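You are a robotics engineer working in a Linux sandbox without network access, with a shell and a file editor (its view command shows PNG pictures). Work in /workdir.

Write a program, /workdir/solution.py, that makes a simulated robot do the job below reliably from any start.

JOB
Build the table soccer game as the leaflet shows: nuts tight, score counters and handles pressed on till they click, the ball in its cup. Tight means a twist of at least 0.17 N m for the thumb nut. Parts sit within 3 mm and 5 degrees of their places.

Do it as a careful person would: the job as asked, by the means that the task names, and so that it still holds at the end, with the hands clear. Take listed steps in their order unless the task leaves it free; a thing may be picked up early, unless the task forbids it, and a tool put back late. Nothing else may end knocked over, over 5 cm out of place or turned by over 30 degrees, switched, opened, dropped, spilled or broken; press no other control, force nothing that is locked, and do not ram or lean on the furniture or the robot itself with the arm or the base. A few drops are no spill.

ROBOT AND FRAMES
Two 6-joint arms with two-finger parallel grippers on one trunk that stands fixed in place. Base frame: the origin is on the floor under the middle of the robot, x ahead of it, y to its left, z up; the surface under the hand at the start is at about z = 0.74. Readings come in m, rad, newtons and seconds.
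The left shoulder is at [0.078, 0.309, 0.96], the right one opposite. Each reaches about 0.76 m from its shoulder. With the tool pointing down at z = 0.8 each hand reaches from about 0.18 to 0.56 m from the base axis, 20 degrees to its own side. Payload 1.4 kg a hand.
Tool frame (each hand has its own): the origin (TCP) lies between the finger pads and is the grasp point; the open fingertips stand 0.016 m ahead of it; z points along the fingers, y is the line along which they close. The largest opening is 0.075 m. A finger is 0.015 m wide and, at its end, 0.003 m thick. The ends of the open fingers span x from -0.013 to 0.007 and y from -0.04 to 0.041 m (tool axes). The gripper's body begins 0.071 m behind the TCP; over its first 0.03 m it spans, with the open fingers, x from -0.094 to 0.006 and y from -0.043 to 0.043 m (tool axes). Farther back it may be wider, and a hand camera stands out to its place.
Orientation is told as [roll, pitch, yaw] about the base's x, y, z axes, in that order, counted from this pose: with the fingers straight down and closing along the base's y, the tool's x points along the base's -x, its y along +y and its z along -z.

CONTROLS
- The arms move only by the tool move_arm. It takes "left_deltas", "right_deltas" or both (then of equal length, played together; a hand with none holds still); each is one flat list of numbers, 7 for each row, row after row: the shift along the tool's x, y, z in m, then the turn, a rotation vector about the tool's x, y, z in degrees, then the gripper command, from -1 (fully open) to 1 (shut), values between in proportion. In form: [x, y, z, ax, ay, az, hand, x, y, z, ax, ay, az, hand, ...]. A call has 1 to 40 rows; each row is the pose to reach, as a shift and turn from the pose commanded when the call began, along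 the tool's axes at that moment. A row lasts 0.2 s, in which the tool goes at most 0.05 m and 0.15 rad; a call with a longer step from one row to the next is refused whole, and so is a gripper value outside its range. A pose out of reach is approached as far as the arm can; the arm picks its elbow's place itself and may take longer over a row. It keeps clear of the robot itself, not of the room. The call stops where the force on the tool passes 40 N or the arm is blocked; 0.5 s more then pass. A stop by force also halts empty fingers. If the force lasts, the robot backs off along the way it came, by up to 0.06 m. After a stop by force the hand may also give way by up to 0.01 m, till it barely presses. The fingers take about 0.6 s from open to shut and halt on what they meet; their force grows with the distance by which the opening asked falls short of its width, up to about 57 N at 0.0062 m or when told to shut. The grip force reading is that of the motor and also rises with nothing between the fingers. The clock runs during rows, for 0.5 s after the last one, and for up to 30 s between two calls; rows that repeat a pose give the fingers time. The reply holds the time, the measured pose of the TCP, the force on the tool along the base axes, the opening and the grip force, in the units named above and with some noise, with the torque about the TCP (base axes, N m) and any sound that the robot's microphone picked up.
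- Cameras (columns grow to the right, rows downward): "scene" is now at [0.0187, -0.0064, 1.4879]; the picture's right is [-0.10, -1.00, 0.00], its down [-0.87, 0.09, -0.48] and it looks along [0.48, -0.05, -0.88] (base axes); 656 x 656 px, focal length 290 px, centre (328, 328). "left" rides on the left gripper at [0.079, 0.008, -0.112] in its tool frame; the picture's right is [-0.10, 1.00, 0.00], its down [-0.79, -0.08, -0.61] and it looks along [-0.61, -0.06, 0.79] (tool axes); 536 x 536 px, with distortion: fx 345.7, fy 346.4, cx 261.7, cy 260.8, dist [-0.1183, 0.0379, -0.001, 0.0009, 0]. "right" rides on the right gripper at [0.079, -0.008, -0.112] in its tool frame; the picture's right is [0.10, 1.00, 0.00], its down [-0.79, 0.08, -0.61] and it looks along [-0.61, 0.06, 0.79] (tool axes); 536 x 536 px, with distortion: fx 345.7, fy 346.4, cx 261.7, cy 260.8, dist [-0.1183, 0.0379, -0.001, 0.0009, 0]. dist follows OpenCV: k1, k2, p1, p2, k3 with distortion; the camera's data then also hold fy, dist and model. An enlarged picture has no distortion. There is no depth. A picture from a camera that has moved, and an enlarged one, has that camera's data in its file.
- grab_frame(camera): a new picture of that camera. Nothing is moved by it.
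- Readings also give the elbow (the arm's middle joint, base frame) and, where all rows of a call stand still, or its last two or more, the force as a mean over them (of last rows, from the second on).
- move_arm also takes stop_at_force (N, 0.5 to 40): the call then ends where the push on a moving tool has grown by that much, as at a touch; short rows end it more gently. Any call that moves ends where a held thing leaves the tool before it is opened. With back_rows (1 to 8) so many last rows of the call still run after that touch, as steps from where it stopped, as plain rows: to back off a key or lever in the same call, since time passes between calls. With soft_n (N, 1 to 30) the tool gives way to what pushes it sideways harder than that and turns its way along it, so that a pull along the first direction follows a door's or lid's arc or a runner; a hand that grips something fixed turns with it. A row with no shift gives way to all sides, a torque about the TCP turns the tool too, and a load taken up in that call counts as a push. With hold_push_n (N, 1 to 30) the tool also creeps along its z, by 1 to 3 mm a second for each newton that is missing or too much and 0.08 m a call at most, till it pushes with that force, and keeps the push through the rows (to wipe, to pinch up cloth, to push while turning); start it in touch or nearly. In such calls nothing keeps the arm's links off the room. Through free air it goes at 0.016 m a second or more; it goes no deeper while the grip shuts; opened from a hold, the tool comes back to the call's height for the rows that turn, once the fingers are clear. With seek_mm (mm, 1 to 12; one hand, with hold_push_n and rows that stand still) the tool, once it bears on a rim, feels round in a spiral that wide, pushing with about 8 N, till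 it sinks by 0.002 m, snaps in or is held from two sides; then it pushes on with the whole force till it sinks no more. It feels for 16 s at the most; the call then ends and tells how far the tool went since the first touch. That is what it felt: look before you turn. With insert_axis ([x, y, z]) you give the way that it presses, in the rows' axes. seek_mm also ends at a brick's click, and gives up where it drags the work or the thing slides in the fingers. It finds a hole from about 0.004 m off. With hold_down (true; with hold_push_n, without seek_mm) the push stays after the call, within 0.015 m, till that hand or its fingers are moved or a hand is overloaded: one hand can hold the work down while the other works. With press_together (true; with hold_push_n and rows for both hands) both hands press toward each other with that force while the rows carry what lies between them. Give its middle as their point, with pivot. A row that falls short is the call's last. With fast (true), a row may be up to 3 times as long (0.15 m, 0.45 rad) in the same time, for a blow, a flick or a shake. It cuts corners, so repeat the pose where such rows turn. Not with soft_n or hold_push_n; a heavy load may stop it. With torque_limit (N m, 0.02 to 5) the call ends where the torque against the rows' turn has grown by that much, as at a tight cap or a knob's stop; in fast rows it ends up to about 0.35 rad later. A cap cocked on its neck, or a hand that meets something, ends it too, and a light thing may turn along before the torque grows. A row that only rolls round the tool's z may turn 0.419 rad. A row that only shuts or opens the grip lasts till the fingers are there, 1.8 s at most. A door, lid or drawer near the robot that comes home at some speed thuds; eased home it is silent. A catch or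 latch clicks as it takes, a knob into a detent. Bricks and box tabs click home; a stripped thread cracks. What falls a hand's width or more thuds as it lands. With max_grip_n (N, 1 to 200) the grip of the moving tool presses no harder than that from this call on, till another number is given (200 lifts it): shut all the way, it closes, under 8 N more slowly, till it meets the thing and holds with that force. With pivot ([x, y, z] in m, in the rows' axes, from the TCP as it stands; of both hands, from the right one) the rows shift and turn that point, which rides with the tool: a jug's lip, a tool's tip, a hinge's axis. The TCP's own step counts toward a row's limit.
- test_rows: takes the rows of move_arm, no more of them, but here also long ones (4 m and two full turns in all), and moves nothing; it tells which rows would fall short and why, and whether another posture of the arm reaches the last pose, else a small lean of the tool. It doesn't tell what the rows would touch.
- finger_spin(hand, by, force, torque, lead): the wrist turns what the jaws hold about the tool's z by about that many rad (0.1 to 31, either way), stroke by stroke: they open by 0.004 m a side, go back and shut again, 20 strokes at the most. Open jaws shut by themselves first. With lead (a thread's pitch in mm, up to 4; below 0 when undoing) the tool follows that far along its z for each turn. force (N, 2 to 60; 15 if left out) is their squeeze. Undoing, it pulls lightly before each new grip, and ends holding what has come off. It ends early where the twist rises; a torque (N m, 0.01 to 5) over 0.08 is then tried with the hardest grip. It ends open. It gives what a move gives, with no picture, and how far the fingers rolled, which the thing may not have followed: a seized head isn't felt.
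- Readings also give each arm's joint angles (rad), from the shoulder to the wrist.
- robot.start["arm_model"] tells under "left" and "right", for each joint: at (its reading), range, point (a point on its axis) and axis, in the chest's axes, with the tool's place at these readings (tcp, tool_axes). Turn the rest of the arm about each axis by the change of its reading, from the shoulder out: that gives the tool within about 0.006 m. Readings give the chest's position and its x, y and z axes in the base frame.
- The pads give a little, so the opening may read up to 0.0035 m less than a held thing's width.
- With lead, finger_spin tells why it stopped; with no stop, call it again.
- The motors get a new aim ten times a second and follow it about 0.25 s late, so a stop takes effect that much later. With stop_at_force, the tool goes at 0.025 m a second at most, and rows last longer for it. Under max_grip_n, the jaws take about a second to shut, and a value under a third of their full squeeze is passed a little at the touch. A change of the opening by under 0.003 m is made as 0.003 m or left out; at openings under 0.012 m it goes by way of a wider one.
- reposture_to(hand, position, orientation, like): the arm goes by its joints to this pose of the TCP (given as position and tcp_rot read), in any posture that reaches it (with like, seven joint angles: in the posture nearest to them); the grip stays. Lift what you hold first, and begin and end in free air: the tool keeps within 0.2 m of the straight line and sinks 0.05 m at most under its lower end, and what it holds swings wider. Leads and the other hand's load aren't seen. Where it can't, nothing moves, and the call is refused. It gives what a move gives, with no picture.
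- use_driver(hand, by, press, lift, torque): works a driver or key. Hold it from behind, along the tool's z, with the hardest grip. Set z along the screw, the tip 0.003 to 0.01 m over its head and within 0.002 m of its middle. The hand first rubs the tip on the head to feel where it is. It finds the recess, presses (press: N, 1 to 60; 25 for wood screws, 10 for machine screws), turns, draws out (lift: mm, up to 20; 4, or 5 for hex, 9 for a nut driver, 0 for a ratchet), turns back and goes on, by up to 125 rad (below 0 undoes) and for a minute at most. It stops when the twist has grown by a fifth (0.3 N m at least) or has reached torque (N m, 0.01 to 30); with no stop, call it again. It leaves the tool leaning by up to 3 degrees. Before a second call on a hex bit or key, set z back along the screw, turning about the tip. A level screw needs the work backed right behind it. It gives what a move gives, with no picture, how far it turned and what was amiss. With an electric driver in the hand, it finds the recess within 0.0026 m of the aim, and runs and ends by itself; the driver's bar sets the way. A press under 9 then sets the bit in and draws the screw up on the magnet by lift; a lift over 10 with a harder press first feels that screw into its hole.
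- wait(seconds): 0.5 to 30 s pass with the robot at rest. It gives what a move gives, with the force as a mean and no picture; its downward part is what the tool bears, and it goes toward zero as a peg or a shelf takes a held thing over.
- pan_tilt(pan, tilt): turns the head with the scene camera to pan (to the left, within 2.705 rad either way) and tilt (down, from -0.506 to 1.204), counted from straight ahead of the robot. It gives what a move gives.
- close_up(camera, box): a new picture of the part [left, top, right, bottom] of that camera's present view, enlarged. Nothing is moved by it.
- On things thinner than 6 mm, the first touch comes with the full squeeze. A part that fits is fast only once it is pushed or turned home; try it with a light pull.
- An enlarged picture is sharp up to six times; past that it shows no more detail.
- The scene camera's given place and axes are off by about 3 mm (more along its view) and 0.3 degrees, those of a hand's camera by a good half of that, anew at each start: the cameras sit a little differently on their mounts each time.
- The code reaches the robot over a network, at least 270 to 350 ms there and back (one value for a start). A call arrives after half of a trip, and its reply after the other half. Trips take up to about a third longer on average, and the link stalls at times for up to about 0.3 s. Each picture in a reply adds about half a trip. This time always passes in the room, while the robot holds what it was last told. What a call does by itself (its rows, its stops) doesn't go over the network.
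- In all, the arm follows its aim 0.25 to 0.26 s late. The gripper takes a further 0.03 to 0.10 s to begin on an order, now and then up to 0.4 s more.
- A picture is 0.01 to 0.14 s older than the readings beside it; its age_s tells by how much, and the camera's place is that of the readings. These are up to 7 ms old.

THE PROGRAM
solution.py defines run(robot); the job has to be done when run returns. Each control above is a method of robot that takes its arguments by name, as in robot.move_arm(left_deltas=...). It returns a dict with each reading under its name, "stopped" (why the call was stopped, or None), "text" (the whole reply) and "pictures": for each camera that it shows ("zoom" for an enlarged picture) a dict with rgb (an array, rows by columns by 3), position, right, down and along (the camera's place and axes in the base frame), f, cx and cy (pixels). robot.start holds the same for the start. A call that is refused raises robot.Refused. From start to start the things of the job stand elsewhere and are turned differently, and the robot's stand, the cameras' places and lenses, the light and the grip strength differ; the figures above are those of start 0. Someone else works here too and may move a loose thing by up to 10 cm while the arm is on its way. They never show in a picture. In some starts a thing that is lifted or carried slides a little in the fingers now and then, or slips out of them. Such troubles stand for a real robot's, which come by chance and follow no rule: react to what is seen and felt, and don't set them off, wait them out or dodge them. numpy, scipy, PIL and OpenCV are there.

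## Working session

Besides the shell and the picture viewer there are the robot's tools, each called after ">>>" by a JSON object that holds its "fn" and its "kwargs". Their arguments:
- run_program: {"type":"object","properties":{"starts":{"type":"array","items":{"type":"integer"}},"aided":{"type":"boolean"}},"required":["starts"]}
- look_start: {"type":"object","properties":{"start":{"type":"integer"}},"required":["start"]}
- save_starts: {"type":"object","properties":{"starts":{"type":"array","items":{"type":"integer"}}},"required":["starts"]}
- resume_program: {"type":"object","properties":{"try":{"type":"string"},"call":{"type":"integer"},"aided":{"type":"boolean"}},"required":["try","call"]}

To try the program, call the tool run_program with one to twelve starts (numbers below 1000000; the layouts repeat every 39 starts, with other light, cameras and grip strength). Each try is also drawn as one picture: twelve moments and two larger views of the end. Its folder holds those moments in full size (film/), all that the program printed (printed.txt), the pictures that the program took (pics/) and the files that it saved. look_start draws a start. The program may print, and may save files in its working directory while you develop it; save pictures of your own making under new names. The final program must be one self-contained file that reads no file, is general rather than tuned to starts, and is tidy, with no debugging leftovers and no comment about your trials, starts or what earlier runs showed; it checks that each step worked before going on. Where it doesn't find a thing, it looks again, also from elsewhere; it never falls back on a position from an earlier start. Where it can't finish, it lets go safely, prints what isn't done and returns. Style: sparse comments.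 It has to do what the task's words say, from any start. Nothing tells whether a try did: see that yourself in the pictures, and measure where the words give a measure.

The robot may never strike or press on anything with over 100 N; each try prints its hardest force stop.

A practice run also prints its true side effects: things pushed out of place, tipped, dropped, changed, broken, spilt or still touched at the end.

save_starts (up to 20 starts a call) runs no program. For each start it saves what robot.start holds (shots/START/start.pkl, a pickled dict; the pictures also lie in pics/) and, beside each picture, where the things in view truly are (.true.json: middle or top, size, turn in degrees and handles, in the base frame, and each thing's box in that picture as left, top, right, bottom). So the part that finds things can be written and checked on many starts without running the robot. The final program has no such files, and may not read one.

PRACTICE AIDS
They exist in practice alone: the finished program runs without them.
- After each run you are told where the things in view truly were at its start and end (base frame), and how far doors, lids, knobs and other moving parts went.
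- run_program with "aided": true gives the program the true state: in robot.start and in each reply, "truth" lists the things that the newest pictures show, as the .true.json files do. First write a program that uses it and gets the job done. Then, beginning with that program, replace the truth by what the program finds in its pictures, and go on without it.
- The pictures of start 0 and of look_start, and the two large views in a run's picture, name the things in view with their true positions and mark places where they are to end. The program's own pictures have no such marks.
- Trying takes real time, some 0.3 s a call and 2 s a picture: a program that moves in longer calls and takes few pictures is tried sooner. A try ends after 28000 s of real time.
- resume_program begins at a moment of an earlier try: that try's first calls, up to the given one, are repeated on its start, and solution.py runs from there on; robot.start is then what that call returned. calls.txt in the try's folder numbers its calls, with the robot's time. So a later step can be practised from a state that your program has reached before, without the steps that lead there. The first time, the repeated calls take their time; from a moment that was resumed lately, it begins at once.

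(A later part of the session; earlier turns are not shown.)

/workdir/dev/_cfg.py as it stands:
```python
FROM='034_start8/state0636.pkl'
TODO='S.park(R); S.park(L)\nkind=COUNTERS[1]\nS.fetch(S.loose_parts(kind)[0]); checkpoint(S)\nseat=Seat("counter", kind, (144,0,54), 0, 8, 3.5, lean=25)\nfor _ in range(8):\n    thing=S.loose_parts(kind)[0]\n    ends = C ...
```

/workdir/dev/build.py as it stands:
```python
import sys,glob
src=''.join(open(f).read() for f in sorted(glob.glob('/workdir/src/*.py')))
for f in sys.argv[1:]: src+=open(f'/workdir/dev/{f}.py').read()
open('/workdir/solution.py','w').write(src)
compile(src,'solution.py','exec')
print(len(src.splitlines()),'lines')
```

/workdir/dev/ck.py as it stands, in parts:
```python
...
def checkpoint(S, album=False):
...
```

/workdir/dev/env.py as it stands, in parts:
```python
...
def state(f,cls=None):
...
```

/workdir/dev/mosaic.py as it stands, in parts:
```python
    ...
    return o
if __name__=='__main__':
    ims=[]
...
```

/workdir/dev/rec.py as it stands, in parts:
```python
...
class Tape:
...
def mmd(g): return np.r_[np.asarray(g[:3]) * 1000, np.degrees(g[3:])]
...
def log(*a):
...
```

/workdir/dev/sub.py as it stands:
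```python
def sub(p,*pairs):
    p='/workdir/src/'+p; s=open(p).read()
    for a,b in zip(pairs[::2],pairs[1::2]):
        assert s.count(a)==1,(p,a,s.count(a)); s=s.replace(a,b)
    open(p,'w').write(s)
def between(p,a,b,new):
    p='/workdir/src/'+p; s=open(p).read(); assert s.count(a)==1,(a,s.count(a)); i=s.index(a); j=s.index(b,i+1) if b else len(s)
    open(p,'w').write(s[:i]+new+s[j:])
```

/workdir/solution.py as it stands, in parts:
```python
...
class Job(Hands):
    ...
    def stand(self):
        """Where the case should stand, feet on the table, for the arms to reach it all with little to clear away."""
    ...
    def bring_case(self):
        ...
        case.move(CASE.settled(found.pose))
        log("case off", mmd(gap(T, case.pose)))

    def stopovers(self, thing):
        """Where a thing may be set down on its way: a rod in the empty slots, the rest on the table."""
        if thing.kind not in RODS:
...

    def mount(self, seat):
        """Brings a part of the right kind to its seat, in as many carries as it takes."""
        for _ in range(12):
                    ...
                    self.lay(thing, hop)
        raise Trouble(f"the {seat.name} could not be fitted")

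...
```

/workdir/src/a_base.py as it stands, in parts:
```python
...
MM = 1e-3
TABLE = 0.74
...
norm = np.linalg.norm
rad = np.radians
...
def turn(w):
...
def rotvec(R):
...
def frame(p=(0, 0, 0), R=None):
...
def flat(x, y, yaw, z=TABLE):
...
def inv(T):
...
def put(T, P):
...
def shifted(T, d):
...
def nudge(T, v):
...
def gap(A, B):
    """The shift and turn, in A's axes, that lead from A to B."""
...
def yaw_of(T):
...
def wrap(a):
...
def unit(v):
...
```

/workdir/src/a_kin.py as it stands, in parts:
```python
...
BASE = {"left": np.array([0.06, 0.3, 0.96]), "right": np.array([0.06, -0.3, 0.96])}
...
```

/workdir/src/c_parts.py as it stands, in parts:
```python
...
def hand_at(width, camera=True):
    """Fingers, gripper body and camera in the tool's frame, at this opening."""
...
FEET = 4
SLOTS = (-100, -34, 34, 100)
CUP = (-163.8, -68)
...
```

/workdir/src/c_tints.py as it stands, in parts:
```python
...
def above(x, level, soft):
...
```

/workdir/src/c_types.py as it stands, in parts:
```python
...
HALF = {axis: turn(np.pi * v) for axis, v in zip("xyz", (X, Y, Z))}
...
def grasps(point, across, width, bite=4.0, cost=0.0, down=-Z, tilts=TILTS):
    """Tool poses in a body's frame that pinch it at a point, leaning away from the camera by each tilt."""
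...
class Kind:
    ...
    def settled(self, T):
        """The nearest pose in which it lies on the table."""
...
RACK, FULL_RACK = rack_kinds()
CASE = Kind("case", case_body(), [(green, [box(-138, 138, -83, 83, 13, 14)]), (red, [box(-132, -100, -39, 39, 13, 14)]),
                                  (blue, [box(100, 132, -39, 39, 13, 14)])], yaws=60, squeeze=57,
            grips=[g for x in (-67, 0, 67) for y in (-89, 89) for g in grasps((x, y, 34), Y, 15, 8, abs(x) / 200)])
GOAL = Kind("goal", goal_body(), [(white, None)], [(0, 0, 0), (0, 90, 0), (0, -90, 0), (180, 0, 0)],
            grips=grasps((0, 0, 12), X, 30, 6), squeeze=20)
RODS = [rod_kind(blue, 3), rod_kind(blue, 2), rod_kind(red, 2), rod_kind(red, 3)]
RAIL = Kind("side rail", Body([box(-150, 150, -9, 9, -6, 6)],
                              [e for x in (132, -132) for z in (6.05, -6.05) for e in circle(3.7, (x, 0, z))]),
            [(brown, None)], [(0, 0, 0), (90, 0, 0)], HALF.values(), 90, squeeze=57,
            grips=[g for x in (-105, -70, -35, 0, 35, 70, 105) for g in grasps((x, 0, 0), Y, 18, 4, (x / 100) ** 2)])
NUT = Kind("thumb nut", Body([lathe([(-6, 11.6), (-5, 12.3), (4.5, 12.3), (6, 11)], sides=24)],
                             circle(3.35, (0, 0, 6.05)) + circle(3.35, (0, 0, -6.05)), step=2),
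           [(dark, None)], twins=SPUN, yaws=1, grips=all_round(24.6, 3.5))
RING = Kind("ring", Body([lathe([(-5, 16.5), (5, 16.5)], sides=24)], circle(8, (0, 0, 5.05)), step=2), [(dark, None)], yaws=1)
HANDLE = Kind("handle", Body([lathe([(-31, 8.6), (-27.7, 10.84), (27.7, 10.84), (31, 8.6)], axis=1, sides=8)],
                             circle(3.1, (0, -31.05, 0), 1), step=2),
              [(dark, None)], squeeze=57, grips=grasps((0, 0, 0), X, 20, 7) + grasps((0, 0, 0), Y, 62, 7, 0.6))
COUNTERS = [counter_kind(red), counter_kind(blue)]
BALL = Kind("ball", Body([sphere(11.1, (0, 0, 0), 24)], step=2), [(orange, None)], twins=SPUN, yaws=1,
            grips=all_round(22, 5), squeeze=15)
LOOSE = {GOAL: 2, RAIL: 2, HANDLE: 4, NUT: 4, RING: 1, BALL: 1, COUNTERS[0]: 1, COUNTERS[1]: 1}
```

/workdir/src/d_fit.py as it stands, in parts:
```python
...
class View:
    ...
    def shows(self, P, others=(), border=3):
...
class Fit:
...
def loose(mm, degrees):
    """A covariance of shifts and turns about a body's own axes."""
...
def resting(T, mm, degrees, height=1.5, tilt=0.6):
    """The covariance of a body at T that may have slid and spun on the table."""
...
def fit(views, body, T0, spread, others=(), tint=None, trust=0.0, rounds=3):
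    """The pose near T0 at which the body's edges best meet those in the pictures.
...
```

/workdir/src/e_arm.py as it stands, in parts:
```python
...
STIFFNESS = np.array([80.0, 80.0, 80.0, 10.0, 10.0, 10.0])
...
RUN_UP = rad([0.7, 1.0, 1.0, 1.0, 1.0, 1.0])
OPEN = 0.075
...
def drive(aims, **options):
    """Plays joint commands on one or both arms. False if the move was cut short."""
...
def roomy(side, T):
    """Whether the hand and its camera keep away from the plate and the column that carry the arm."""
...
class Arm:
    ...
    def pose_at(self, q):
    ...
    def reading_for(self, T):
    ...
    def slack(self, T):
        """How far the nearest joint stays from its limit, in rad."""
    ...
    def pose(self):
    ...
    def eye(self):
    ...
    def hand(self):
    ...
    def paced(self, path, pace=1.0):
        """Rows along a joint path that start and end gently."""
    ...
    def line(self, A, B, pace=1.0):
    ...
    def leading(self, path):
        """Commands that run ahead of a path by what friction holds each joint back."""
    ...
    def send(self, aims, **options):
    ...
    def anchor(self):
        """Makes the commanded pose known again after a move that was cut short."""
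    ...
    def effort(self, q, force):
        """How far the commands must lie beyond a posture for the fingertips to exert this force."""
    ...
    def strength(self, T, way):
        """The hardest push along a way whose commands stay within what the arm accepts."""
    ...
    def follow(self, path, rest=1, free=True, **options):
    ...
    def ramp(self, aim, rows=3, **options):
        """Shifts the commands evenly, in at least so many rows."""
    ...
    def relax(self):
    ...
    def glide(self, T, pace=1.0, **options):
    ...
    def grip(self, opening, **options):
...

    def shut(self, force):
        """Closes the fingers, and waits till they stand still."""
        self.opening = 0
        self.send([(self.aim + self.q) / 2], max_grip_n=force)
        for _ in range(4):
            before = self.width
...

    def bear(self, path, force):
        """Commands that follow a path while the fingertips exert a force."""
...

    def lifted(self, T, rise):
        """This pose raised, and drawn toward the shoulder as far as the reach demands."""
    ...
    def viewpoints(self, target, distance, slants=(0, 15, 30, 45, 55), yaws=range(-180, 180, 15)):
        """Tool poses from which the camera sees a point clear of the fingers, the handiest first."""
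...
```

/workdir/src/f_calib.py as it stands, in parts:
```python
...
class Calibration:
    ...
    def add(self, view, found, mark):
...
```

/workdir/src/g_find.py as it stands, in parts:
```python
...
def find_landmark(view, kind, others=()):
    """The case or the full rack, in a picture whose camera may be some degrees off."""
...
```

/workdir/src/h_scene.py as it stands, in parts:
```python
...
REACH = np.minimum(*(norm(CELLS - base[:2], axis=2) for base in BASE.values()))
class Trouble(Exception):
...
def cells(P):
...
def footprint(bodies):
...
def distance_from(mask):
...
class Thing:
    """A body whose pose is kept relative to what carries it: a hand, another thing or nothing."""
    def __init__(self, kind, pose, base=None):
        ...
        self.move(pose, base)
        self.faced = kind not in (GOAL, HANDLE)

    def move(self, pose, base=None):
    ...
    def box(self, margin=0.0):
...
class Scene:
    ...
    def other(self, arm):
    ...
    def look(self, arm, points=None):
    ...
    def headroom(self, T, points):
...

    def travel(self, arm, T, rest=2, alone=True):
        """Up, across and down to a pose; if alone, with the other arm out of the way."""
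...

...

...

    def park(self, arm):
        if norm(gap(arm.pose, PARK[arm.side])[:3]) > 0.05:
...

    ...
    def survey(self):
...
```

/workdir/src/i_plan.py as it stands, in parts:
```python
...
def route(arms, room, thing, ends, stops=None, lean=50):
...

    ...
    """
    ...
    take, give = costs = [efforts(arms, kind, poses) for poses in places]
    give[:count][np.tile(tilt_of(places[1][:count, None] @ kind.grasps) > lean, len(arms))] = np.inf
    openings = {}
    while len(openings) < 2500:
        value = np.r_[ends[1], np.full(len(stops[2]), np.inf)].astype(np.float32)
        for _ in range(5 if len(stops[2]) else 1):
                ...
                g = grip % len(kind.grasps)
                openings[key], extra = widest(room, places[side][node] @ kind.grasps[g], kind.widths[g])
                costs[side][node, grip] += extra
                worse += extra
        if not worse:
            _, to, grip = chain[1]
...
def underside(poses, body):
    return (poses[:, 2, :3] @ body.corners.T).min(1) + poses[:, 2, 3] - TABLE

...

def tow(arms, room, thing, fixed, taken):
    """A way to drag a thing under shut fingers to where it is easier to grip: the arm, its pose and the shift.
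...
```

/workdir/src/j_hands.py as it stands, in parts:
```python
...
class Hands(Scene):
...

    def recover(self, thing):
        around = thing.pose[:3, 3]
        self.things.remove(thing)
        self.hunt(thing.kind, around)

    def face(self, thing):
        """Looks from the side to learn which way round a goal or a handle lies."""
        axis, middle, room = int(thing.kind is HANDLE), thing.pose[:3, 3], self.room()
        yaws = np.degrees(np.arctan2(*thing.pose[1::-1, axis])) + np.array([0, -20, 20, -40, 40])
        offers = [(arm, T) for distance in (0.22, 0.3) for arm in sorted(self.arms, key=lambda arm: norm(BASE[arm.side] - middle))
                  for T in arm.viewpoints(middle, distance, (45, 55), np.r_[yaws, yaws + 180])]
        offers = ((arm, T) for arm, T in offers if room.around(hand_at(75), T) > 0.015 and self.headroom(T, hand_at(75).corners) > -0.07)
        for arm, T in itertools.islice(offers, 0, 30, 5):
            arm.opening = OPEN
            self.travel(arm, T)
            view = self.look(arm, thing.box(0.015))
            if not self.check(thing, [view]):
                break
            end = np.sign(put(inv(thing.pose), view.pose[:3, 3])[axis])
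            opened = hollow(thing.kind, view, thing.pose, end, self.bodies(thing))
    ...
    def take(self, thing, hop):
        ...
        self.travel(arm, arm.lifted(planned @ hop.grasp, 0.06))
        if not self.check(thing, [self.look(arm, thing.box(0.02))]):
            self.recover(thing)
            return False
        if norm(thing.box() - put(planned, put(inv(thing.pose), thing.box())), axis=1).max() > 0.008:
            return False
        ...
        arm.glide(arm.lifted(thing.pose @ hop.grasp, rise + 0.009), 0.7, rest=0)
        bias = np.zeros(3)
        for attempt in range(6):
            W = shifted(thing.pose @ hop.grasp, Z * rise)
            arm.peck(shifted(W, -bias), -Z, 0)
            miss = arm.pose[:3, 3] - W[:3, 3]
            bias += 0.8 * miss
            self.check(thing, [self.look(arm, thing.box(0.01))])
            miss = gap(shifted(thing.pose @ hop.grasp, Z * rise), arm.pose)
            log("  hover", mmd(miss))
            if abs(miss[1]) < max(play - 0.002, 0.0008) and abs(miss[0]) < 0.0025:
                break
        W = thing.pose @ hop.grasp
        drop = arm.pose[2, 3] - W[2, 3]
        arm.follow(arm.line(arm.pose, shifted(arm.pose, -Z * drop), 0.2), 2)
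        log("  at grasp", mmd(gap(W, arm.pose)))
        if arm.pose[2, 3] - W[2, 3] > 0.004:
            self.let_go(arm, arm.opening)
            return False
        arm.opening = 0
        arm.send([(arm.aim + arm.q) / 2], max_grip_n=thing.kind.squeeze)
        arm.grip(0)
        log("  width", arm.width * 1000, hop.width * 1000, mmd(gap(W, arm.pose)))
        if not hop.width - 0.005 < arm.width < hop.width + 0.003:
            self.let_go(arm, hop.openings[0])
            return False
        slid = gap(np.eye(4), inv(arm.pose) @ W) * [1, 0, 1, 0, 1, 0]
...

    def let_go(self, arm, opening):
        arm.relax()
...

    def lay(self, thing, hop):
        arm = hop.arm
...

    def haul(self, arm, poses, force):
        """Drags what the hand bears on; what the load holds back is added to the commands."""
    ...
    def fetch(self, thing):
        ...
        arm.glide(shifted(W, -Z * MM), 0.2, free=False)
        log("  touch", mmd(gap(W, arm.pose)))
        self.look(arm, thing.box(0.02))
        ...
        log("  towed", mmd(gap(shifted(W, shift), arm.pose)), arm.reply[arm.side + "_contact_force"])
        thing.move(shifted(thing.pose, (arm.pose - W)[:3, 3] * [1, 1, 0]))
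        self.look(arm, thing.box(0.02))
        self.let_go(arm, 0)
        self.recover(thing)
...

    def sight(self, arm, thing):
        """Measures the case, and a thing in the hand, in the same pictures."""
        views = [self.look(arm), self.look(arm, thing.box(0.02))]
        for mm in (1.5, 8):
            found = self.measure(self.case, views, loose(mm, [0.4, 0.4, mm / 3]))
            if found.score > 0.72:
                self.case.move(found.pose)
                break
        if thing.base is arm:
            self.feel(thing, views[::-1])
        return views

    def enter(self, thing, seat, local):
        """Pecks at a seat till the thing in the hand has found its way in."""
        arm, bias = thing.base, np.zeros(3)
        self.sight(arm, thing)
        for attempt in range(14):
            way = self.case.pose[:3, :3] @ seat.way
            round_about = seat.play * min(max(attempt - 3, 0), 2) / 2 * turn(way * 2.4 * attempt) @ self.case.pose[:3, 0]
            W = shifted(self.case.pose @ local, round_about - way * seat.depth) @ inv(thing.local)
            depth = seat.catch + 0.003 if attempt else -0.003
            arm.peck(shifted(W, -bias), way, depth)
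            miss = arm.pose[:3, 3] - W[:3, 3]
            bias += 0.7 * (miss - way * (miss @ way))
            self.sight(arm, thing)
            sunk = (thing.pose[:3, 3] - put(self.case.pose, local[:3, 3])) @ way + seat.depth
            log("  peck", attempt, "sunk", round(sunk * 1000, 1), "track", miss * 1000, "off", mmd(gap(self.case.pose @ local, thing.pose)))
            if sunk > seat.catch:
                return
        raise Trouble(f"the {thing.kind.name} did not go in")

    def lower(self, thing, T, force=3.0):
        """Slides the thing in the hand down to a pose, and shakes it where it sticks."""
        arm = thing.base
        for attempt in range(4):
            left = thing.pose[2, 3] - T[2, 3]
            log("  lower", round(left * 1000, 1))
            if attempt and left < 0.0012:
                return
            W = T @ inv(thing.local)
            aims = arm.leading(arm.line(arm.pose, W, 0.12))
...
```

```bash
cd /workdir/dev && python3 - <<'E'
from sub import *
between('h_scene.py','    def travel(self','    def park(self','''    def load(self, arm):
        """What a hand should be holding, if anything."""
        return next((thing for thing in self.things if thing.base is arm), None)

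    def travel(self, arm, T, rest=2, alone=True):
        """Up, across and down to a pose; if alone, with the other arm out of the way."""
        def raised(T):
            return arm.lifted(T, max(extra - self.headroom(T, points), 0))

        if alone:
            self.park(self.other(arm))
        load, points = self.load(arm), np.r_[arm.hand.corners, arm.hand.p[::3]]
        if load:
            points = np.r_[points, put(load.local, load.body.p[::5])]
        for extra in (0, 0.04):
            if not arm.exact:
                arm.glide(raised(arm.pose))
                arm.anchor()
            A, A2, B2 = arm.pose, raised(arm.pose), raised(T)
            path = arm.paced([arm.reading_for(raised(arm.pose_at(q))) for q in np.linspace(*map(arm.reading_for, (A2, B2)), 12)])
            if norm(gap(A, A2)) > 0.003:
                path = arm.line(A, A2) + path
            if norm(gap(T, B2)) > 0.003:
                path += arm.line(B2, T)
            if arm.follow(path, rest=rest):
                return
            if load and not arm.holding():
                raise Trouble(f"the {load.kind.name} was dropped")
        raise Trouble("a move was cut short")

''')
sub('e_arm.py','''    def bear(self''','''    def holding(self):
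        self.shut()
        return self.width > 0.002

    def bear(self''',
'''    def shut(self, force):
        """Closes the fingers, and waits till they stand still."""
        self.opening = 0
        self.send([(self.aim + self.q) / 2], max_grip_n=force)
''','''    def shut(self, **options):
        """Closes the fingers, and waits till they stand still."""
        self.opening = 0
        self.send([(self.aim + self.q) / 2], **options)
''')
sub('i_plan.py','''                openings[key], extra = widest(room, places[side][node] @ kind.grasps[g], kind.widths[g])
                costs[side][node, grip] += extra
                worse += extra
''','''                W = places[side][node] @ kind.grasps[g]
                opening, extra = widest(room, W, kind.widths[g])
                alike = np.argwhere(np.abs(finals - W).max((2, 3)) < 1e-6) if side and node < count else [(node, g)]
                for (n, g), a in itertools.product(alike, range(len(arms))):
                    openings[side, n, a * len(kind.grasps) + g] = opening
                    costs[side][n, a * len(kind.grasps) + g] += extra
                worse += extra
''',
'''    give[:count][np.tile(tilt_of(places[1][:count, None] @ kind.grasps) > lean, len(arms))] = np.inf
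    openings = {}
    while len(openings) < 2500:
''','''    finals, openings = places[1][:count, None] @ kind.grasps, {}
    give[:count][np.tile(tilt_of(finals) > lean, len(arms))] = np.inf
    for _ in range(1000):
''',
'''def tow(arms''','''def stroke(arms, room, centre):
    """The arm that can turn a nut farthest clockwise in one grip, and its poses about the nut's middle."""
    best = 1, None, None
    for arm, tilt in itertools.product(arms, (0, -7, 7, -14, 14, 21)):
        grasp = grasps((0, 0, 0), Y, 24.6, 2.5, tilts=[tilt])[0][0]
        poses = np.array([frame(R=turn(-Z * a)) @ grasp for a in rad(range(0, 360, 6))])
        W = frame(centre) @ poses
        fine = (arm.slack(W) > 0.06) & roomy(arm.side, W)
        if rad(6 * fine.sum() - 2 * abs(tilt)) > best[0]:
            fine[fine] = [room.around(hand_at(42), T) > 0.002 for T in W[fine]]
            order = np.roll(np.arange(len(fine)), -fine.argmin())
            for run in np.split(order, np.flatnonzero(~fine[order])):
                best = max(best, (rad(6 * len(run) - 2 * abs(tilt)), arm, poses[run[1:]]), key=lambda offer: offer[0])
    return best[1:]


def tow(arms''')
between('j_hands.py','    def recover(self','    def face(self','''    def recover(self, thing):
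        around = thing.pose[:3, 3]
        self.things.remove(thing)
        self.hunt(thing.kind, around)

    def find_case(self):
        case, arm = self.case, self.right
        arm.opening, best = OPEN, Fit(case.pose)
        for distance in (0.3, 0.4, 0.45):
            self.travel(arm, arm.viewpoints(case.pose[:3, 3], distance)[0])
            view = self.look(arm)
            best = self.measure(case, [view], resting(case.pose, 8, 4))
            if best.score < 0.72:
                best = max(best, find_landmark(view, CASE), key=lambda found: found.score)
            if best.score > 0.55:
                return case.move(CASE.settled(best.pose))
        raise Trouble("the case was not found")

''')
between('j_hands.py','        bias = np.zeros(3)\n        for attempt in range(6)','    def let_go','''        bias = np.zeros(3)
        for _ in range(6):
            W = shifted(thing.pose @ hop.grasp, Z * rise)
            arm.peck(shifted(W, -bias), -Z)
            bias += 0.8 * (arm.pose - W)[:3, 3]
            self.check(thing, [self.look(arm, thing.box(0.01))])
            miss = gap(shifted(thing.pose @ hop.grasp, Z * rise), arm.pose)
            log("  hover", mmd(miss))
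            if abs(miss[1]) < max(play - 0.002, 0.0008) and norm(miss[[0, 2]]) < 0.004:
                break
        W = thing.pose @ hop.grasp
        arm.peck(shifted(W, Z * rise - bias), -Z, rise)
        log("  at grasp", mmd(gap(W, arm.pose)))
        if arm.pose[2, 3] - W[2, 3] < 0.004:
            arm.shut(max_grip_n=thing.kind.squeeze)
            log("  width", arm.width * 1000, hop.width * 1000, mmd(gap(W, arm.pose)))
            if hop.width - 0.005 < arm.width < hop.width + 0.0035:
                slid = gap(np.eye(4), inv(arm.pose) @ W) * [1, 0, 1, 0, 1, 0]
                thing.move(arm.pose @ nudge(np.eye(4), slid) @ inv(hop.grasp), arm)
                thing.gripped = thing.local
                return True
        self.let_go(arm, hop.openings[0])
        return False

''')
between('j_hands.py','    def lay(self','    def haul(self','''    def lay(self, thing, pose, opening):
        arm = thing.base
        self.travel(arm, arm.lifted(pose @ inv(thing.local), 0.02))
        self.feel(thing, [self.look(arm, thing.box(0.005))])
        arm.glide(shifted(pose @ inv(thing.local), -Z * 0.003), 0.25, free=False)
        log("  laid", mmd(gap(pose, thing.pose)))
        thing.move(thing.kind.settled(thing.pose))
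        self.let_go(arm, opening)

    def put_down(self, thing):
        """Lays the thing in a hand on a free spot nearby."""
        arm, room = thing.base, self.room(thing)
        placed, _, costs = free_spots(thing.kind, self.taken(thing))
        W = placed @ inv(thing.local)
        costs = costs + tilt_of(W) / 20 + 3 * norm((W - arm.pose)[:, :3, 3], axis=1)
        for i in np.argsort(costs):
            if arm.slack(W[i]) > 0.05 and roomy(arm.side, W[i]) and underside(W[i], arm.hand) > 0:
                opening = widest(room, W[i], arm.width)[0]
                if opening:
                    return self.lay(thing, placed[i], opening)
        raise Trouble(f"there is no room for the {thing.kind.name}")

    def regroup(self):
        """Frees the hands after a mishap, and looks for what may have moved."""
        for arm in self.arms:
            thing = self.load(arm)
            if thing is None:
                self.let_go(arm, arm.opening)
            elif arm.holding():
                self.put_down(thing)
            else:
                self.recover(thing)
        self.find_case()

''')
between('j_hands.py','        log("  touch"','        thing.move(shifted(thing.pose, (arm.pose - W)','''        aims = arm.bear(arm.line(W, shifted(W, shift), 0.2), 2 * unit(shift) - 5 * Z)
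        arm.ramp(aims[0], 6)
        arm.send(aims + aims[-1:])
        log("  towed", mmd(gap(shifted(W, shift), arm.pose)))
''')
sub('j_hands.py','''        self.look(arm, thing.box(0.02))
        self.let_go(arm, 0)''','''        self.let_go(arm, 0)''')
between('j_hands.py','    def sight(self',None,'''    def sight(self, arm, thing):
        """Measures the case, and a thing in the hand, in the same pictures."""
        views = [self.look(arm), self.look(arm, thing.box(0.02))]
        for mm in (1.5, 8):
            found = self.measure(self.case, views, loose(mm, [0.4, 0.4, mm / 3]))
            if found.score > 0.72:
                self.case.move(found.pose)
                break
        if found.score < 0.4 and views[0].shows(put(self.case.pose, CASE.dots)).mean() > 0.25:
            raise Trouble("the case is not where it was")
        if thing.base is arm:
            self.feel(thing, views[::-1])
        return views

    def enter(self, thing, seat, local):
        """Lines the thing in the hand up with a seat, and pecks at it till it has found its way in."""
        def peck(aside, depth):
            W = shifted(self.case.pose @ local, aside) @ inv(thing.local)
            arm.peck(shifted(W, -bias), way, depth)
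            miss = (arm.pose - W)[:3, 3]
            bias[:] += 0.7 * (miss - way * (miss @ way) * (depth > 0))
            self.sight(arm, thing)
            off = (thing.pose - self.case.pose @ local)[:3, 3]
            log("  peck", round(depth * 1000), "sunk", round((off @ way + seat.depth) * 1000, 1), "track", miss * 1000, "off", mmd(gap(self.case.pose @ local, thing.pose)))
            return off @ way + seat.depth, norm(np.cross(off, way))

        arm, bias, way = thing.base, np.zeros(3), self.case.pose[:3, :3] @ seat.way
        self.sight(arm, thing)
        for _ in range(3):
            if peck(-way * (seat.depth + 0.003), 0)[1] < 0.002:
                break
        for attempt in range(12):
            aside = seat.play * np.clip(attempt / 2 - 1, 0, 1) * turn(way * 2.4 * attempt) @ self.case.pose[:3, 0]
            sunk, astray = peck(aside - way * seat.depth, seat.catch + 0.003)
            if sunk > seat.catch and astray < 0.0025:
                return True
        return False

    def slide(self, thing, T, way):
        """Slides the thing in the hand on to a pose, and shakes it where it sticks. False if it stays stuck."""
        arm = thing.base
        for attempt in range(4):
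            aims = arm.leading(arm.line(arm.pose, T @ inv(thing.local), 0.12))
            push = arm.effort(arm.q, way * (attempt + 1) * (0.8 - 0.7 * way[2]))
            shake = [RUN_UP * 0.6 * attempt * np.array([1, 0, 0, 0, 1, 1]) * s for s in (1, 1, -1, -1, 1, 1, -1, -1, 0) if attempt]
            arm.send(aims + [aims[-1] + push + s for s in shake + [0, 0]])
            left = (T - thing.pose)[:3, 3] @ way
            log("  slide", round(left * 1000, 1))
            if left < 0.0012 + 0.0004 * attempt:
                return True
        return False

    def press(self, loads, limit):
        """Pushes ever harder with each arm along its way, up to a limit. True once something clicks."""
        starts, first = {arm: arm.pose for arm in loads}, next(iter(loads))
        clicks = first.clicks
        for force in np.r_[1, 2, 4, np.arange(6, limit, 3), limit, limit]:
            moved = np.array([(arm.pose - starts[arm])[:3, 3] for arm in loads])
            ways = np.array(list(loads.values()))
            if first.clicks > clicks or norm(np.cross(moved, ways), axis=1).max() > 0.012 or norm(moved, axis=1).max() > 0.03:
                break
            closed = np.mean(np.sum(moved * ways, 1))
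            postures = {arm: arm.reading_for(shifted(starts[arm], way * closed)) for arm, way in loads.items()}
            aims = {arm: q + arm.effort(q, loads[arm] * force) for arm, q in postures.items()}
            rows = 2 + int(max(np.abs(aim - arm.aim).max() for arm, aim in aims.items()) / 0.03)
            if not drive({arm: [*np.linspace(arm.aim, aim, rows + 1)[1:], aim] for arm, aim in aims.items()}):
                break
            log("  press", round(force, 1), [((arm.pose - starts[arm])[:3, 3] * 1000, arm.reply[arm.side + "_contact_force"]) for arm in loads])
        else:
            if first.clicks == clicks and len(loads) == 1 and limit < 30:
                first.send([first.aim] * 15, hold_push_n=30)
                first.anchor()
        drive({arm: list(np.linspace(arm.aim, arm.q, 7)[1:]) for arm in loads})
        return first.clicks > clicks

''')
sub('i_plan.py','''    return (poses[:, 2, :3] @ body.corners.T).min(1) + poses[:, 2, 3] - TABLE''','''    return (poses[..., 2, :3] @ body.corners.T).min(-1) + poses[..., 2, 3] - TABLE''')
E
cat > /workdir/src/k_job.py <<'E'

# ---------------------------------------------------------------- the job

class Seat:
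    """A part's place in the case, and how far (mm and degrees) the part may be off it.

    The part slides in along the way by the depth, and counts as entered from the catch on. The hand leans
    no more than the lean there, and may let go higher by one of the rises.
    """

    def __init__(self, name, kind, place, yaw, depth, catch, leeway, way=-Z, lean=35, rises=(0,)):
        self.name, self.kind, self.way, self.lean = name, kind, way, lean
        self.depth, self.catch, self.play, self.leeway = depth * MM, catch * MM, 1.5 * MM, np.array(leeway, float)
        self.local = frame(np.array(place) * MM + Z * FEET * MM, turn(Z * rad(yaw)))
        self.ends = np.array([shifted(self.local, Z * rise * MM) @ S for rise in rises for S in kind.twins])
        self.costs = np.repeat(rises, len(kind.twins)) / 3
        self.thing, self.fast, self.done = None, False, False


def slot(kind, x, yaw):
    return Seat(kind.name, kind, (x, 0, 50), yaw, 7, 4.5, (2.5, 15, 2.5, 2, 60, 2))


def handle_seat(rod):
    """The handle's place with the rod pushed to its stop."""
    x, outward = rod.local[0, 3] / MM, round(rod.local[1, 1])
    seat = Seat(f"handle of the {rod.name}", HANDLE, (x, 146 * outward, 50), 90 - 90 * outward, 20.5, 4, (3, 6, 3, 5, 60, 5), -Y * outward, 10)
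    seat.rod = rod
    return seat


def between(A, B, t):
    return frame(A[:3, 3] + t * (B[:3, 3] - A[:3, 3]), A[:3, :3] @ turn(t * rotvec(A[:3, :3].T @ B[:3, :3])))


def near_end_first(T):
    return T @ frame(R=HALF["z"]) if T[0, 0] < 0 else T


def for_fitting(T):
    """How badly the case stands for the right arm to reach both its ends, and the left arm its slots."""
    T = near_end_first(T)
    P = put(T, [(-0.154, 0, 0), (-0.132, -0.089, 0), (0.154, 0, 0), (0.132, 0.089, 0), (0.132, -0.089, 0)])
    reach = norm(P[:, :2] - BASE["right"][:2], axis=1)
    left = norm((put(T, (-0.034, 0.028, 0)) - BASE["left"])[:2])
    return np.exp([(reach.max() - 0.495) / 0.01, (0.19 - reach.min()) / 0.012, (0.243 - P[0, 0]) / 0.005,
                   (left - 0.56) / 0.02]).sum() + 2 * yaw_of(T) ** 2


def for_pressing(T):
    """How badly the case stands for an arm to push hard at either side."""
    T = near_end_first(T)
    return ((T[0, 3] - 0.375) / 0.02) ** 2 + ((T[1, 3] + 0.05) / 0.05) ** 2 + (yaw_of(T) / rad(4) + 0.5) ** 2


def for_the_ball(T):
    cup = put(T, (*np.array(CUP) * MM, 0))
    return ((cup[0] - (0.28 if T[0, 0] > 0 else 0.45)) / 0.02) ** 2


class Job(Hands):
    def __init__(self, robot):
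        super().__init__(robot)
        self.purpose = self.stand = None
        self.lay_out()

    def lay_out(self):
        self.goals = [Seat("goal", GOAL, (x, 0, 30), yaw, 44, 3.5, (3, 2.5, 2.5, 4, 4, 4)) for x, yaw in ((-154.3, 180), (154.3, 0))]
        self.rods = [slot(RODS[2], -100, 0), slot(RODS[3], 34, 0), slot(RODS[0], -34, 180), slot(RODS[1], 100, 180)]
        self.rails = [Seat("side rail", RAIL, (0, y, 60), 0, 24, 4, (2.5, 2.5, 2.5, 5, 1, 1)) for y in (89, -89)]
        self.nuts = [Seat("thumb nut", NUT, (x, y, 78), 0, 6, 3.5, (2.5, 2.5, 4, 8, 8, 360)) for x in (-132, 132) for y in (89, -89)]
        self.counters = [Seat(kind.name, kind, (x, 0, 55.5), 0, 7, 3.5, (2.5, 2.5, 2.5, 3, 5, 3), lean=16) for kind, x in zip(COUNTERS, (-144, 144))]
        self.handles = [handle_seat(rod) for rod in self.rods]
        self.cup = [Seat("ball", BALL, (*CUP, 43.5), 0, 0, -1.5, (3, 3, 4, 360, 360, 360), lean=50, rises=range(0, 17, 4))]

    def seats(self):
        return self.goals + self.rods + self.rails + self.nuts + self.counters + self.handles + self.cup

    def loose_parts(self, kind=None):
        seated = [seat.thing for seat in self.seats()]
        return [t for t in self.things if t not in seated and t.kind in (*LOOSE, *RODS) and kind in (None, t.kind)]

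    def build(self):
        self.survey()
        checkpoint(self, True)
        for seat in self.seats():
            self.complete(seat)

    def complete(self, seat):
        for attempt in range(6):
            try:
                if attempt:
                    self.regroup()
                self.bring_case({HANDLE: for_pressing, BALL: for_the_ball}.get(seat.kind, for_fitting))
                if seat.thing is None:
                    self.mount(seat)
                if seat.kind is NUT:
                    self.screw(seat)
                if seat.kind is HANDLE:
                    self.clamp(seat)
                    self.centre(seat)
                seat.done = True
                log("DONE", seat.name)
                checkpoint(self)
                return
            except Trouble as trouble:
                log("TROUBLE", trouble)
                print(f"{seat.name}: {trouble}")
        raise Trouble(f"the {seat.name} could not be fitted")

    # ------------------------------------------------------------ moving the case

    def barred(self, T):
        """The cells that must be free for the case, with all that is on it, to be dragged to a pose and used there."""
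        parts = [self.case] + [seat.thing for seat in self.seats() if seat.thing]
        parts = [(part.body, inv(self.case.pose) @ part.pose) for part in parts]
        swept = footprint([(body, between(self.case.pose, T, t) @ local) for body, local in parts for t in np.linspace(0, 1, 9)])
        return (distance_from(swept) < 0.01) | (distance_from(footprint([(CASE.body, T)])) < 0.02)

    def in_the_way(self, barred):
        return [t for t in [*self.loose_parts(), self.rack] if t.base is None and barred[cells(put(t.pose, t.body.p))].any()]

    def choose_stand(self, purpose):
        """Where the case should stand for a purpose: on the table, and with little to clear away."""
        start, offers, inland = self.case.pose, [], distance_from(self.table)
        for x, y, yaw in itertools.product(np.arange(0.31, 0.48, 0.005), np.arange(-0.3, 0.05, 0.01), rad(range(-60, 61, 3))):
            T = flat(x, y, yaw + np.pi * (start[0, 0] < 0))
            overhang = inland[cells(put(T, box(-130, 130, -75, 75, 0, 0)[0] * MM))].max()
            way = norm((T - start)[:2, 3]) + 0.3 * abs(wrap(yaw_of(T) - yaw_of(start)))
            offers.append((purpose(T) + (overhang / 0.01) ** 2 + 2 * way, T))
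        best = np.inf, start
        for cost, T in sorted(offers, key=lambda offer: offer[0])[:600]:
            if cost < best[0]:
                cost += sum({RING: 30, RACK: 100, RAIL: 1.5}.get(t.kind, 0.7) for t in self.in_the_way(self.barred(T)))
                best = min(best, (cost, T), key=lambda offer: offer[0])
        log("stand", best[0], best[1][:2, 3] * 1000, np.degrees(yaw_of(best[1])))
        return best[1]

    def bring_case(self, purpose):
        case = self.case
        if purpose is not self.purpose:
            self.purpose, self.stand = purpose, self.choose_stand(purpose)
        for _ in range(5):
            off = gap(self.stand, case.pose)
            if purpose(case.pose) < purpose(self.stand) + 1.5 and norm(off[:2]) < 0.03 or norm(off[:2]) + 0.15 * abs(off[5]) < 0.006:
                return
            self.clear(self.barred(self.stand))
            hop = route(self.arms, self.room(case), case, (self.stand[None], [0]), lean=25)
            if hop is None:
                raise Trouble("the case cannot be gripped")
            if self.take(case, hop):
                start, off = case.pose, gap(case.pose, self.stand)
                steps = int(norm(off[:2]) / 0.015 + abs(off[5]) / 0.06) + 1
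                poses = [shifted(between(start, self.stand, min(t / steps, 1)), Z * MM) @ inv(case.local) for t in range(1, steps + 3)]
                self.haul(hop.arm, poses, 3 * unit((poses[0] - hop.arm.pose)[:3, 3]))
                case.move(CASE.settled(case.pose))
                self.let_go(hop.arm, hop.openings[1])
            self.find_case()
            log("case off", mmd(gap(self.stand, case.pose)), purpose(case.pose), purpose(self.stand))

    def clear(self, barred):
        for _ in range(30):
            in_way = [thing for thing in self.in_the_way(barred) if thing.kind not in (RING, RACK)]
            if not in_way:
                return
            for thing in in_way:
                placed, _, costs = free_spots(thing.kind, self.taken(thing) | barred)
                hop = route(self.arms, self.room(thing), thing, (placed, costs + 4 * REACH[cells(placed[:, :3, 3])]))
                if hop:
                    if self.take(thing, hop):
                        self.lay(thing, hop.pose, hop.openings[1])
                    break
            else:
                if not any(self.fetch(thing) for thing in in_way):
                    break
        raise Trouble("the way for the case could not be cleared")

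    # ------------------------------------------------------------ putting parts in their places

    def stopovers(self, thing):
        """Where a thing may be set down on its way: a rod in the empty slots, the rest on the table."""
        if thing.kind not in RODS:
            return [], free_spots(thing.kind, self.taken(thing))
        used = [t.local[0, 3] / MM for t in self.things if t.kind in RODS and t.base is self.case and t is not thing]
        slots = [slot(thing.kind, x, yaw) for x in SLOTS for yaw in (0, 180) if all(abs(x - u) > 10 for u in used)]
        poses = self.case.pose @ np.array([seat.local for seat in slots])
        return slots, (poses, poses, np.ones(len(slots)))

    def mount(self, seat):
        """Brings a part of the right kind to its seat, in as many carries as it takes."""
        for _ in range(16):
            parts, offers = self.loose_parts(seat.kind) or [self.hunt(seat.kind, self.case.pose[:3, 3])], []
            for thing in parts:
                slots, stops = self.stopovers(thing)
                hop = route(self.arms, self.room(thing), thing, (CASE.settled(self.case.pose) @ seat.ends, seat.costs), stops, seat.lean)
                if hop:
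                    offers.append((hop, thing, slots))
            if not offers:
                if not any(self.fetch(thing) for thing in parts if thing.base is None):
                    raise Trouble("it cannot be brought to its place")
                continue
            hop, thing, slots = min(offers, key=lambda offer: offer[0].cost)
            if not thing.faced:
                self.face(thing)
            elif not self.take(thing, hop):
                continue
            elif hop.stop < 0:
                if self.insert(thing, seat, hop):
                    seat.thing = thing
                    return
            elif slots:
                self.insert(thing, slots[hop.stop], hop)
            else:
                self.lay(thing, hop.pose, hop.openings[1])
        raise Trouble("it does not stay in its place")

    def insert(self, thing, seat, hop):
        """Puts the thing in the hand into a seat and lets go. True if it then shows there."""
        arm, way = hop.arm, self.case.pose[:3, :3] @ seat.way
        local = min(seat.ends, key=lambda local: norm(gap(self.case.pose @ local, hop.pose)))
        before = shifted(self.case.pose @ local @ inv(thing.local), -way * (seat.depth + 0.012 + 0.025 * (seat.kind is HANDLE)))
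        self.travel(arm, arm.lifted(before, 0))
        home = self.enter(thing, seat, local) and (seat.kind is BALL or self.slide(thing, self.case.pose @ local, way))
        if home and seat.kind in COUNTERS:
            home = self.press({arm: way}, min(arm.strength(arm.pose, way), 36))
        if not home:
            arm.glide(arm.lifted(before, 0), 0.3)
            raise Trouble("it did not go in")
        thing.move(thing.pose, self.case)
        self.let_go(arm, hop.openings[1])
        return self.seated(thing, seat, self.sight(arm, thing)) or seat.kind in COUNTERS

    def seated(self, thing, seat, views):
        """Measures a part that should lie in a seat, and tells whether it does."""
        local = min((seat.local @ S for S in seat.kind.twins), key=lambda local: norm(gap(self.case.pose @ local, thing.pose)))
        spread = np.minimum(seat.leeway, 12) * 0.6
        found, *wider = (self.measure(thing, views[::-1], loose(k * spread[:3], k * spread[3:]), self.case.pose @ local) for k in (1, 3))
        found = max(found, *wider, key=lambda fit: fit.score + 0.06 * (fit is found))
        thing.move(found.pose, self.case)
        off = gap(local, thing.local)
        log("seated", seat.name, mmd(off), round(found.score, 2))
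        return found.score > 0.45 and np.all(np.abs(np.r_[off[:3] / MM, np.degrees(off[3:])]) < seat.leeway)

    def inspect(self, seat):
        """Looks at a seat from above."""
        middle = put(self.case.pose, seat.local[:3, 3])
        arm = min(self.arms, key=lambda arm: norm(BASE[arm.side] - middle) + 0.3 * norm(arm.pose[:3, 3] - middle))
        arm.opening = OPEN
        self.travel(arm, arm.viewpoints(middle, 0.27)[0])
        return self.seated(seat.thing, seat, self.sight(arm, seat.thing))

    # ------------------------------------------------------------ nuts and handles

    def screw(self, seat):
        """Turns a nut down stroke by stroke, till the wrist lags by the twist that it meets."""
        nut, home = seat.thing, shifted(seat.local, -Z * 0.006)
        arm, poses = stroke(self.arms, self.room(nut), put(self.case.pose, home[:3, 3]))
        if arm is None:
            raise Trouble("it cannot be turned")
        log("stroke", arm.side, len(poses) * 6, tilt_of(poses[0]).round())
        height, squeeze, lags = (nut.local - home)[2, 3], 25, [0.8]
        arm.opening = 0.042
        self.travel(arm, arm.lifted(frame(nut.pose[:3, 3]) @ poses[0], 0.025))
        for count in range(45):
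            W = frame(put(self.case.pose, home[:3, 3] + Z * np.clip(height, 0, 0.006))) @ poses
            path = [arm.reading_for(T) for T in W]
            if count:
                arm.follow(arm.paced([arm.q] + path[::-1], 2.4), fast=True)
            else:
                arm.glide(W[0], 0.25)
            miss = gap(W[0], arm.pose)
            arm.shut(max_grip_n=squeeze)
            width, lag = arm.width, 0
            if 0.02 < width < 0.028:
                aims = arm.bear(arm.paced(path, 1.6), -2 * Z)
                if arm.send(aims + aims[-1:] * 2, fast=True):
                    lag = np.degrees(arm.q - arm.aim)[5]
            arm.relax()
            arm.grip(0.042)
            if not arm.exact:
                raise Trouble("a stroke was cut short")
            found = self.measure(nut, self.sight(arm, nut)[::-1], loose([1, 1, 2], [1, 1, 0]), self.case.pose @ shifted(home, Z * height))
            nut.move(found.pose, self.case)
            height = (nut.local - home)[2, 3]
            twist = rad(lag - min(np.median(lags), 1.2)) * STIFFNESS[5]
            log("  stroke", count, "miss", miss[:3] * 1000, "width %.1f lag %.2f twist %.2f squeeze %d height %.1f score %.2f" % (width * 1000, lag, twist, squeeze, height * 1000, found.score))
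            if found.score < 0.4 and not lag:
                seat.thing = None
                raise Trouble("it came off")
            if twist > 0.24 and height < 0.0025:
                return
            if twist > 0.1 or count > 14:
                squeeze = min(squeeze + 8, 57)
            elif lag:
                lags.append(lag)
        raise Trouble("it does not get tight")

    def clamp(self, seat):
        """Squeezes a handle onto its rod between the shut fingers of both hands."""
        if seat.fast:
            return
        rod, x, outward = seat.rod.thing, seat.local[0, 3], -seat.way[1]
        rod.move(self.case.pose @ shifted(seat.rod.local, seat.way * 0.012), self.case)
        faces = [((x, -0.098 * outward, 0.0645), -seat.way), (put(seat.thing.local, Y * 0.031), seat.way)]
        loads, limit, room = {}, 38, self.room()
        for point, way in faces:
            way = self.case.pose[:3, :3] @ way
            arm = self.left if way[1] < 0 else self.right
            T, force = poke(arm, room, put(self.case.pose, point), way)
            if T is None:
                raise Trouble("it cannot be pressed")
            local, bias = inv(self.case.pose) @ T, np.zeros(3)
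            arm.opening = 0
            self.travel(arm, shifted(T, -0.02 * way), alone=not loads)
            self.sight(arm, seat.thing)
            for _ in range(5):
                T = shifted(self.case.pose @ local, -0.003 * way)
                arm.peck(shifted(T, -bias), way)
                miss = (arm.pose - T)[:3, 3]
                bias += 0.8 * miss
                log("  poke", arm.side, round(force), miss * 1000)
                if norm(miss) < 0.002:
                    break
            loads[arm], limit = way, min(limit, force)
        seat.fast = self.press(loads, limit)
        for arm, way in loads.items():
            arm.glide(shifted(arm.pose, -0.015 * way), 0.4, rest=0)
        if not seat.fast:
            raise Trouble("it did not click")

    def centre(self, seat):
        """Draws a rod back to the middle by its handle, which also shows that the handle holds."""
        handle, rod = seat.thing, seat.rod.thing
        for _ in range(5):
            handle.move(rod.pose @ frame(Y * 0.1575), rod)
            if abs(rod.local[1, 3]) < 0.002:
                return
            shift = -rod.local[1, 3] * self.case.pose[:3, 1]
            hop = route(self.arms, self.room(handle), handle, (shifted(handle.pose, shift)[None], [0]), lean=25)
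            if hop and self.take(handle, hop):
                hop.arm.glide(shifted(hop.arm.pose, shift), 0.1, free=False)
                handle.move(handle.pose, self.case)
                self.let_go(hop.arm, hop.openings[1])
            self.inspect(seat.rod)
E
cd /workdir && python3 - <<'E'
import sys; sys.path.insert(0,'dev')
from sub import *
sub('j_hands.py','''        if not self.check(thing, [self.look(arm, thing.box(0.02))]):
            self.recover(thing)
            return False''','''        if not self.check(thing, [self.look(arm, thing.box(0.02))]):
            if thing is not self.case and thing.base not in self.rods_in_play():
                self.recover(thing)
            return False''') if 0 else None
E
cat > dev/x3.py <<'E'
def run(robot):
    robot = Tape(robot)
    S = Job(robot)
    try:
        S.build()
        for arm in S.arms: S.park(arm)
        log('ALL DONE')
    except Exception:
        log(traceback.format_exc()); print(traceback.format_exc()[-400:]); checkpoint(S)
E
python3 dev/build.py rec ck x3
```

```text
2308 lines
```

```bash
cd /workdir/dev && python3 - <<'E'
from sub import *
sub('h_scene.py','''        self.faced = kind not in (GOAL, HANDLE)
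''','''        self.faced, self.fast = kind not in (GOAL, HANDLE), False
''')
sub('j_hands.py','''        around = thing.pose[:3, 3]
        self.things.remove(thing)
        self.hunt(thing.kind, around)
''','''        if thing is not self.case and not thing.fast:
            self.things.remove(thing)
            self.hunt(thing.kind, thing.pose[:3, 3])
''')
sub('k_job.py','self.thing, self.fast, self.done = None, False, False','self.thing, self.done = None, False','        if seat.fast:','        if seat.thing.fast:','seat.fast = self.press','seat.thing.fast = self.press','if not seat.fast:','if not seat.thing.fast:')
E
cat > t.py <<'E'
from env import *
import builtins
log=lambda *a: None
import env; env.log=log
S=state('034_start8/state0636.pkl'); S.lay_out()
def virtual(T,upto):
    S.case.move(T); S.things=[S.case]
    for seat in S.seats():
        if seat is upto: break
        L=seat.local
        if seat.kind is NUT: L=shifted(L,-Z*.006)
        if seat.kind is HANDLE: L=seat.rod.local@frame(Y*.1575)
        S.things.append(Thing(seat.kind,T@L,S.case))
def best(seat,arms,rise=0):
    ends=S.case.pose@seat.ends; room=S.room()
    c=efforts(arms,seat.kind,ends); c2=efforts(arms,seat.kind,np.array([shifted(T,Z*rise) for T in ends])) if rise else c
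    W=ends[:,None]@seat.kind.grasps; c=np.maximum(c,c2)+seat.costs[:,None]; c[np.tile(tilt_of(W)>seat.lean,len(arms))]=np.inf
    seen=set()
    for i in np.argsort(c.ravel()):
        n,g=divmod(i,c.shape[1]); g%=len(seat.kind.grasps)
        if np.isinf(c.ravel()[i]): break
        k=W[n,g].round(4).tobytes()
        if k in seen: continue
        seen.add(k)
        if widest(room,W[n,g],seat.kind.widths[g])[0]: return '%.1f'%c.ravel()[i]+('(%d,%d)'%(seat.costs[n]*3,tilt_of(W[n,g])) if seat.kind is BALL else '')
    return ' - '
if __name__=='__main__':
  for x,y,a in [(.39,-.21,20),(.385,-.19,25),(.38,-.18,30),(.375,-.17,35),(.38,-.2,30),(.37,-.17,40),(.395,-.24,30),(.4,-.26,40),(.395,-.26,60)]:
    T=flat(x,y,rad(a)); out=[]
    for seat in S.goals+S.counters:
        virtual(T,seat); out.append(best(seat,S.arms,seat.depth))
    virtual(T,S.rods[0]); out.append('L '+' '.join(best(slot(RODS[0],X_,0),[S.left]) for X_ in SLOTS))
    for seat in S.nuts:
        virtual(T,seat); A,p=stroke(S.arms,S.room(),put(T,seat.local[:3,3]-Z*.006)); out.append(A and '%s%d/%d'%(A.side[0],len(p)*6,tilt_of(p[0])))
    print(x,y,a,'cost %.1f'%for_fitting(T),*out)
E
OMP_NUM_THREADS=1 python3 t.py
```

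```text
0.39 -0.21 20 cost 5.0 0.0 0.2 0.0 0.1 L 0.9 0.9 1.1 1.4 r126/7 r246/0 r234/7 r234/7
0.385 -0.19 25 cost 3.9 0.0 0.2 0.0 0.1 L 0.9 0.9 0.9 1.0 r78/0 r246/0 r234/7 r234/7
0.38 -0.18 30 cost 3.4 0.0 0.1 0.0 0.1 L 0.8 0.7 0.8 0.9 r78/7 r246/0 r240/0 r234/7
0.375 -0.17 35 cost 2.9 0.0 0.1 0.0 0.0 L 0.8 0.7 0.6 0.7 None r246/0 r240/0 r234/7
0.38 -0.2 30 cost 3.9 0.0 0.1 0.0 0.0 L 0.9 0.9 0.9 1.0 r78/7 r246/0 r234/0 r228/7
0.37 -0.17 40 cost 2.9 0.0 0.1 0.0 0.0 L 1.1 0.7 0.6 0.6 None r246/0 r234/0 r228/7
0.395 -0.24 30 cost 12.7 0.0 0.1 0.0 0.0 L 1.4 1.4 1.4 1.4 r138/14 r246/0 r234/0 r228/7
0.4 -0.26 40 cost 42.9 0.0 0.0 0.0 0.0 L  -  1.6 1.4 1.4 r186/14 r246/0 r234/0 r228/14
0.395 -0.26 60 cost 76.8 0.0 0.0 0.0 0.0 L  -   -  1.5 1.1 r198/7 r240/0 r240/0 r234/7
```

```bash
cd /workdir/dev && cat > t2.py <<'E'
from t import *
for x,y,a in [(.395,-.2,15),(.4,-.2,20),(.405,-.21,20),(.41,-.22,20),(.4,-.19,25),(.405,-.2,25),(.41,-.2,30),(.4,-.19,30),(.42,-.23,25),(.4,-.2,10),(.41,-.24,10)]:
    T=flat(x,y,rad(a)); out=[]
    for seat in S.goals+S.counters:
        virtual(T,seat); out.append(best(seat,S.arms,seat.depth))
    virtual(T,S.rods[0]); out.append('L '+' '.join(best(slot(RODS[0],X_,0),[S.left]) for X_ in SLOTS))
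    for seat in S.nuts:
        virtual(T,seat); A,p=stroke(S.arms,S.room(),put(T,seat.local[:3,3]-Z*.006)); out.append(A and '%s%d/%d'%(A.side[0],len(p)*6,tilt_of(p[0])))
    P=put(T, [(-0.132, 0.089, 0), (0.154, 0, 0), (0.132, 0.089, 0), (0.132, -0.089, 0)])
    print(x,y,a,*out,'| x %.3f'%P[0,0],(norm(P[1:,:2]-BASE['right'][:2],axis=1)*1000).round())
E
OMP_NUM_THREADS=1 python3 t2.py
```

```text
0.395 -0.2 15 0.0 0.3 0.0 0.1 L 0.8 0.9 1.1 1.5 r180/7 r246/0 r234/7 r228/7 | x 0.244 [504. 492. 488.]
0.4 -0.2 20 0.0 0.5 0.0 0.2 L 0.9 0.9 1.1 1.4 r174/0 r240/0 r234/7 r234/7 | x 0.246 [508. 490. 498.]
0.405 -0.21 20 0.0 0.5 0.0 0.2 L 0.9 1.0 1.4 1.5 r186/0 r246/0 r234/7 r222/14 | x 0.251 [510. 490. 502.]
0.41 -0.22 20 0.0 0.6 0.0 0.2 L 1.0 1.1 1.4 1.7 r234/7 r246/0 r234/7 r204/14 | x 0.256 [512. 490. 506.]
0.4 -0.19 25 0.0 0.5 0.0 0.2 L 0.9 0.9 1.0 1.3 r180/7 r246/0 r234/7 r216/14 | x 0.243 [511. 489. 504.]
0.405 -0.2 25 0.0 0.5 0.0 0.2 L 0.9 0.9 1.0 1.4 r180/0 r246/0 r228/7 r192/14 | x 0.248 [512. 488. 508.]
0.41 -0.2 30 0.0 0.4 0.0 0.2 L 1.0 1.0 1.0 1.4 r186/0 r246/0 r234/7 r144/14 | x 0.251 [515. 485. 517.]
0.4 -0.19 30 0.0 0.3 0.0 0.1 L 0.9 0.9 0.9 1.0 r186/7 r240/0 r234/7 r186/14 | x 0.241 [509. 482. 509.]
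0.42 -0.23 25 0.0 0.5 0.0 0.2 L 1.4 1.4 1.4 1.8 r234/7 r240/0 r234/7 r132/14 | x 0.263 [518. 488. 519.]
0.4 -0.2 10 0.0 0.4 0.0 0.1 L 0.7 0.9 1.4 1.9 l234/7 r246/0 r234/7 r234/7 | x 0.255 [508. 501. 487.]
0.41 -0.24 10 0.0 0.6 0.0 0.2 L 1.0 1.4 1.8 2.3 r234/7 r246/0 r234/7 r228/7 | x 0.265 [509. 495. 495.]
```

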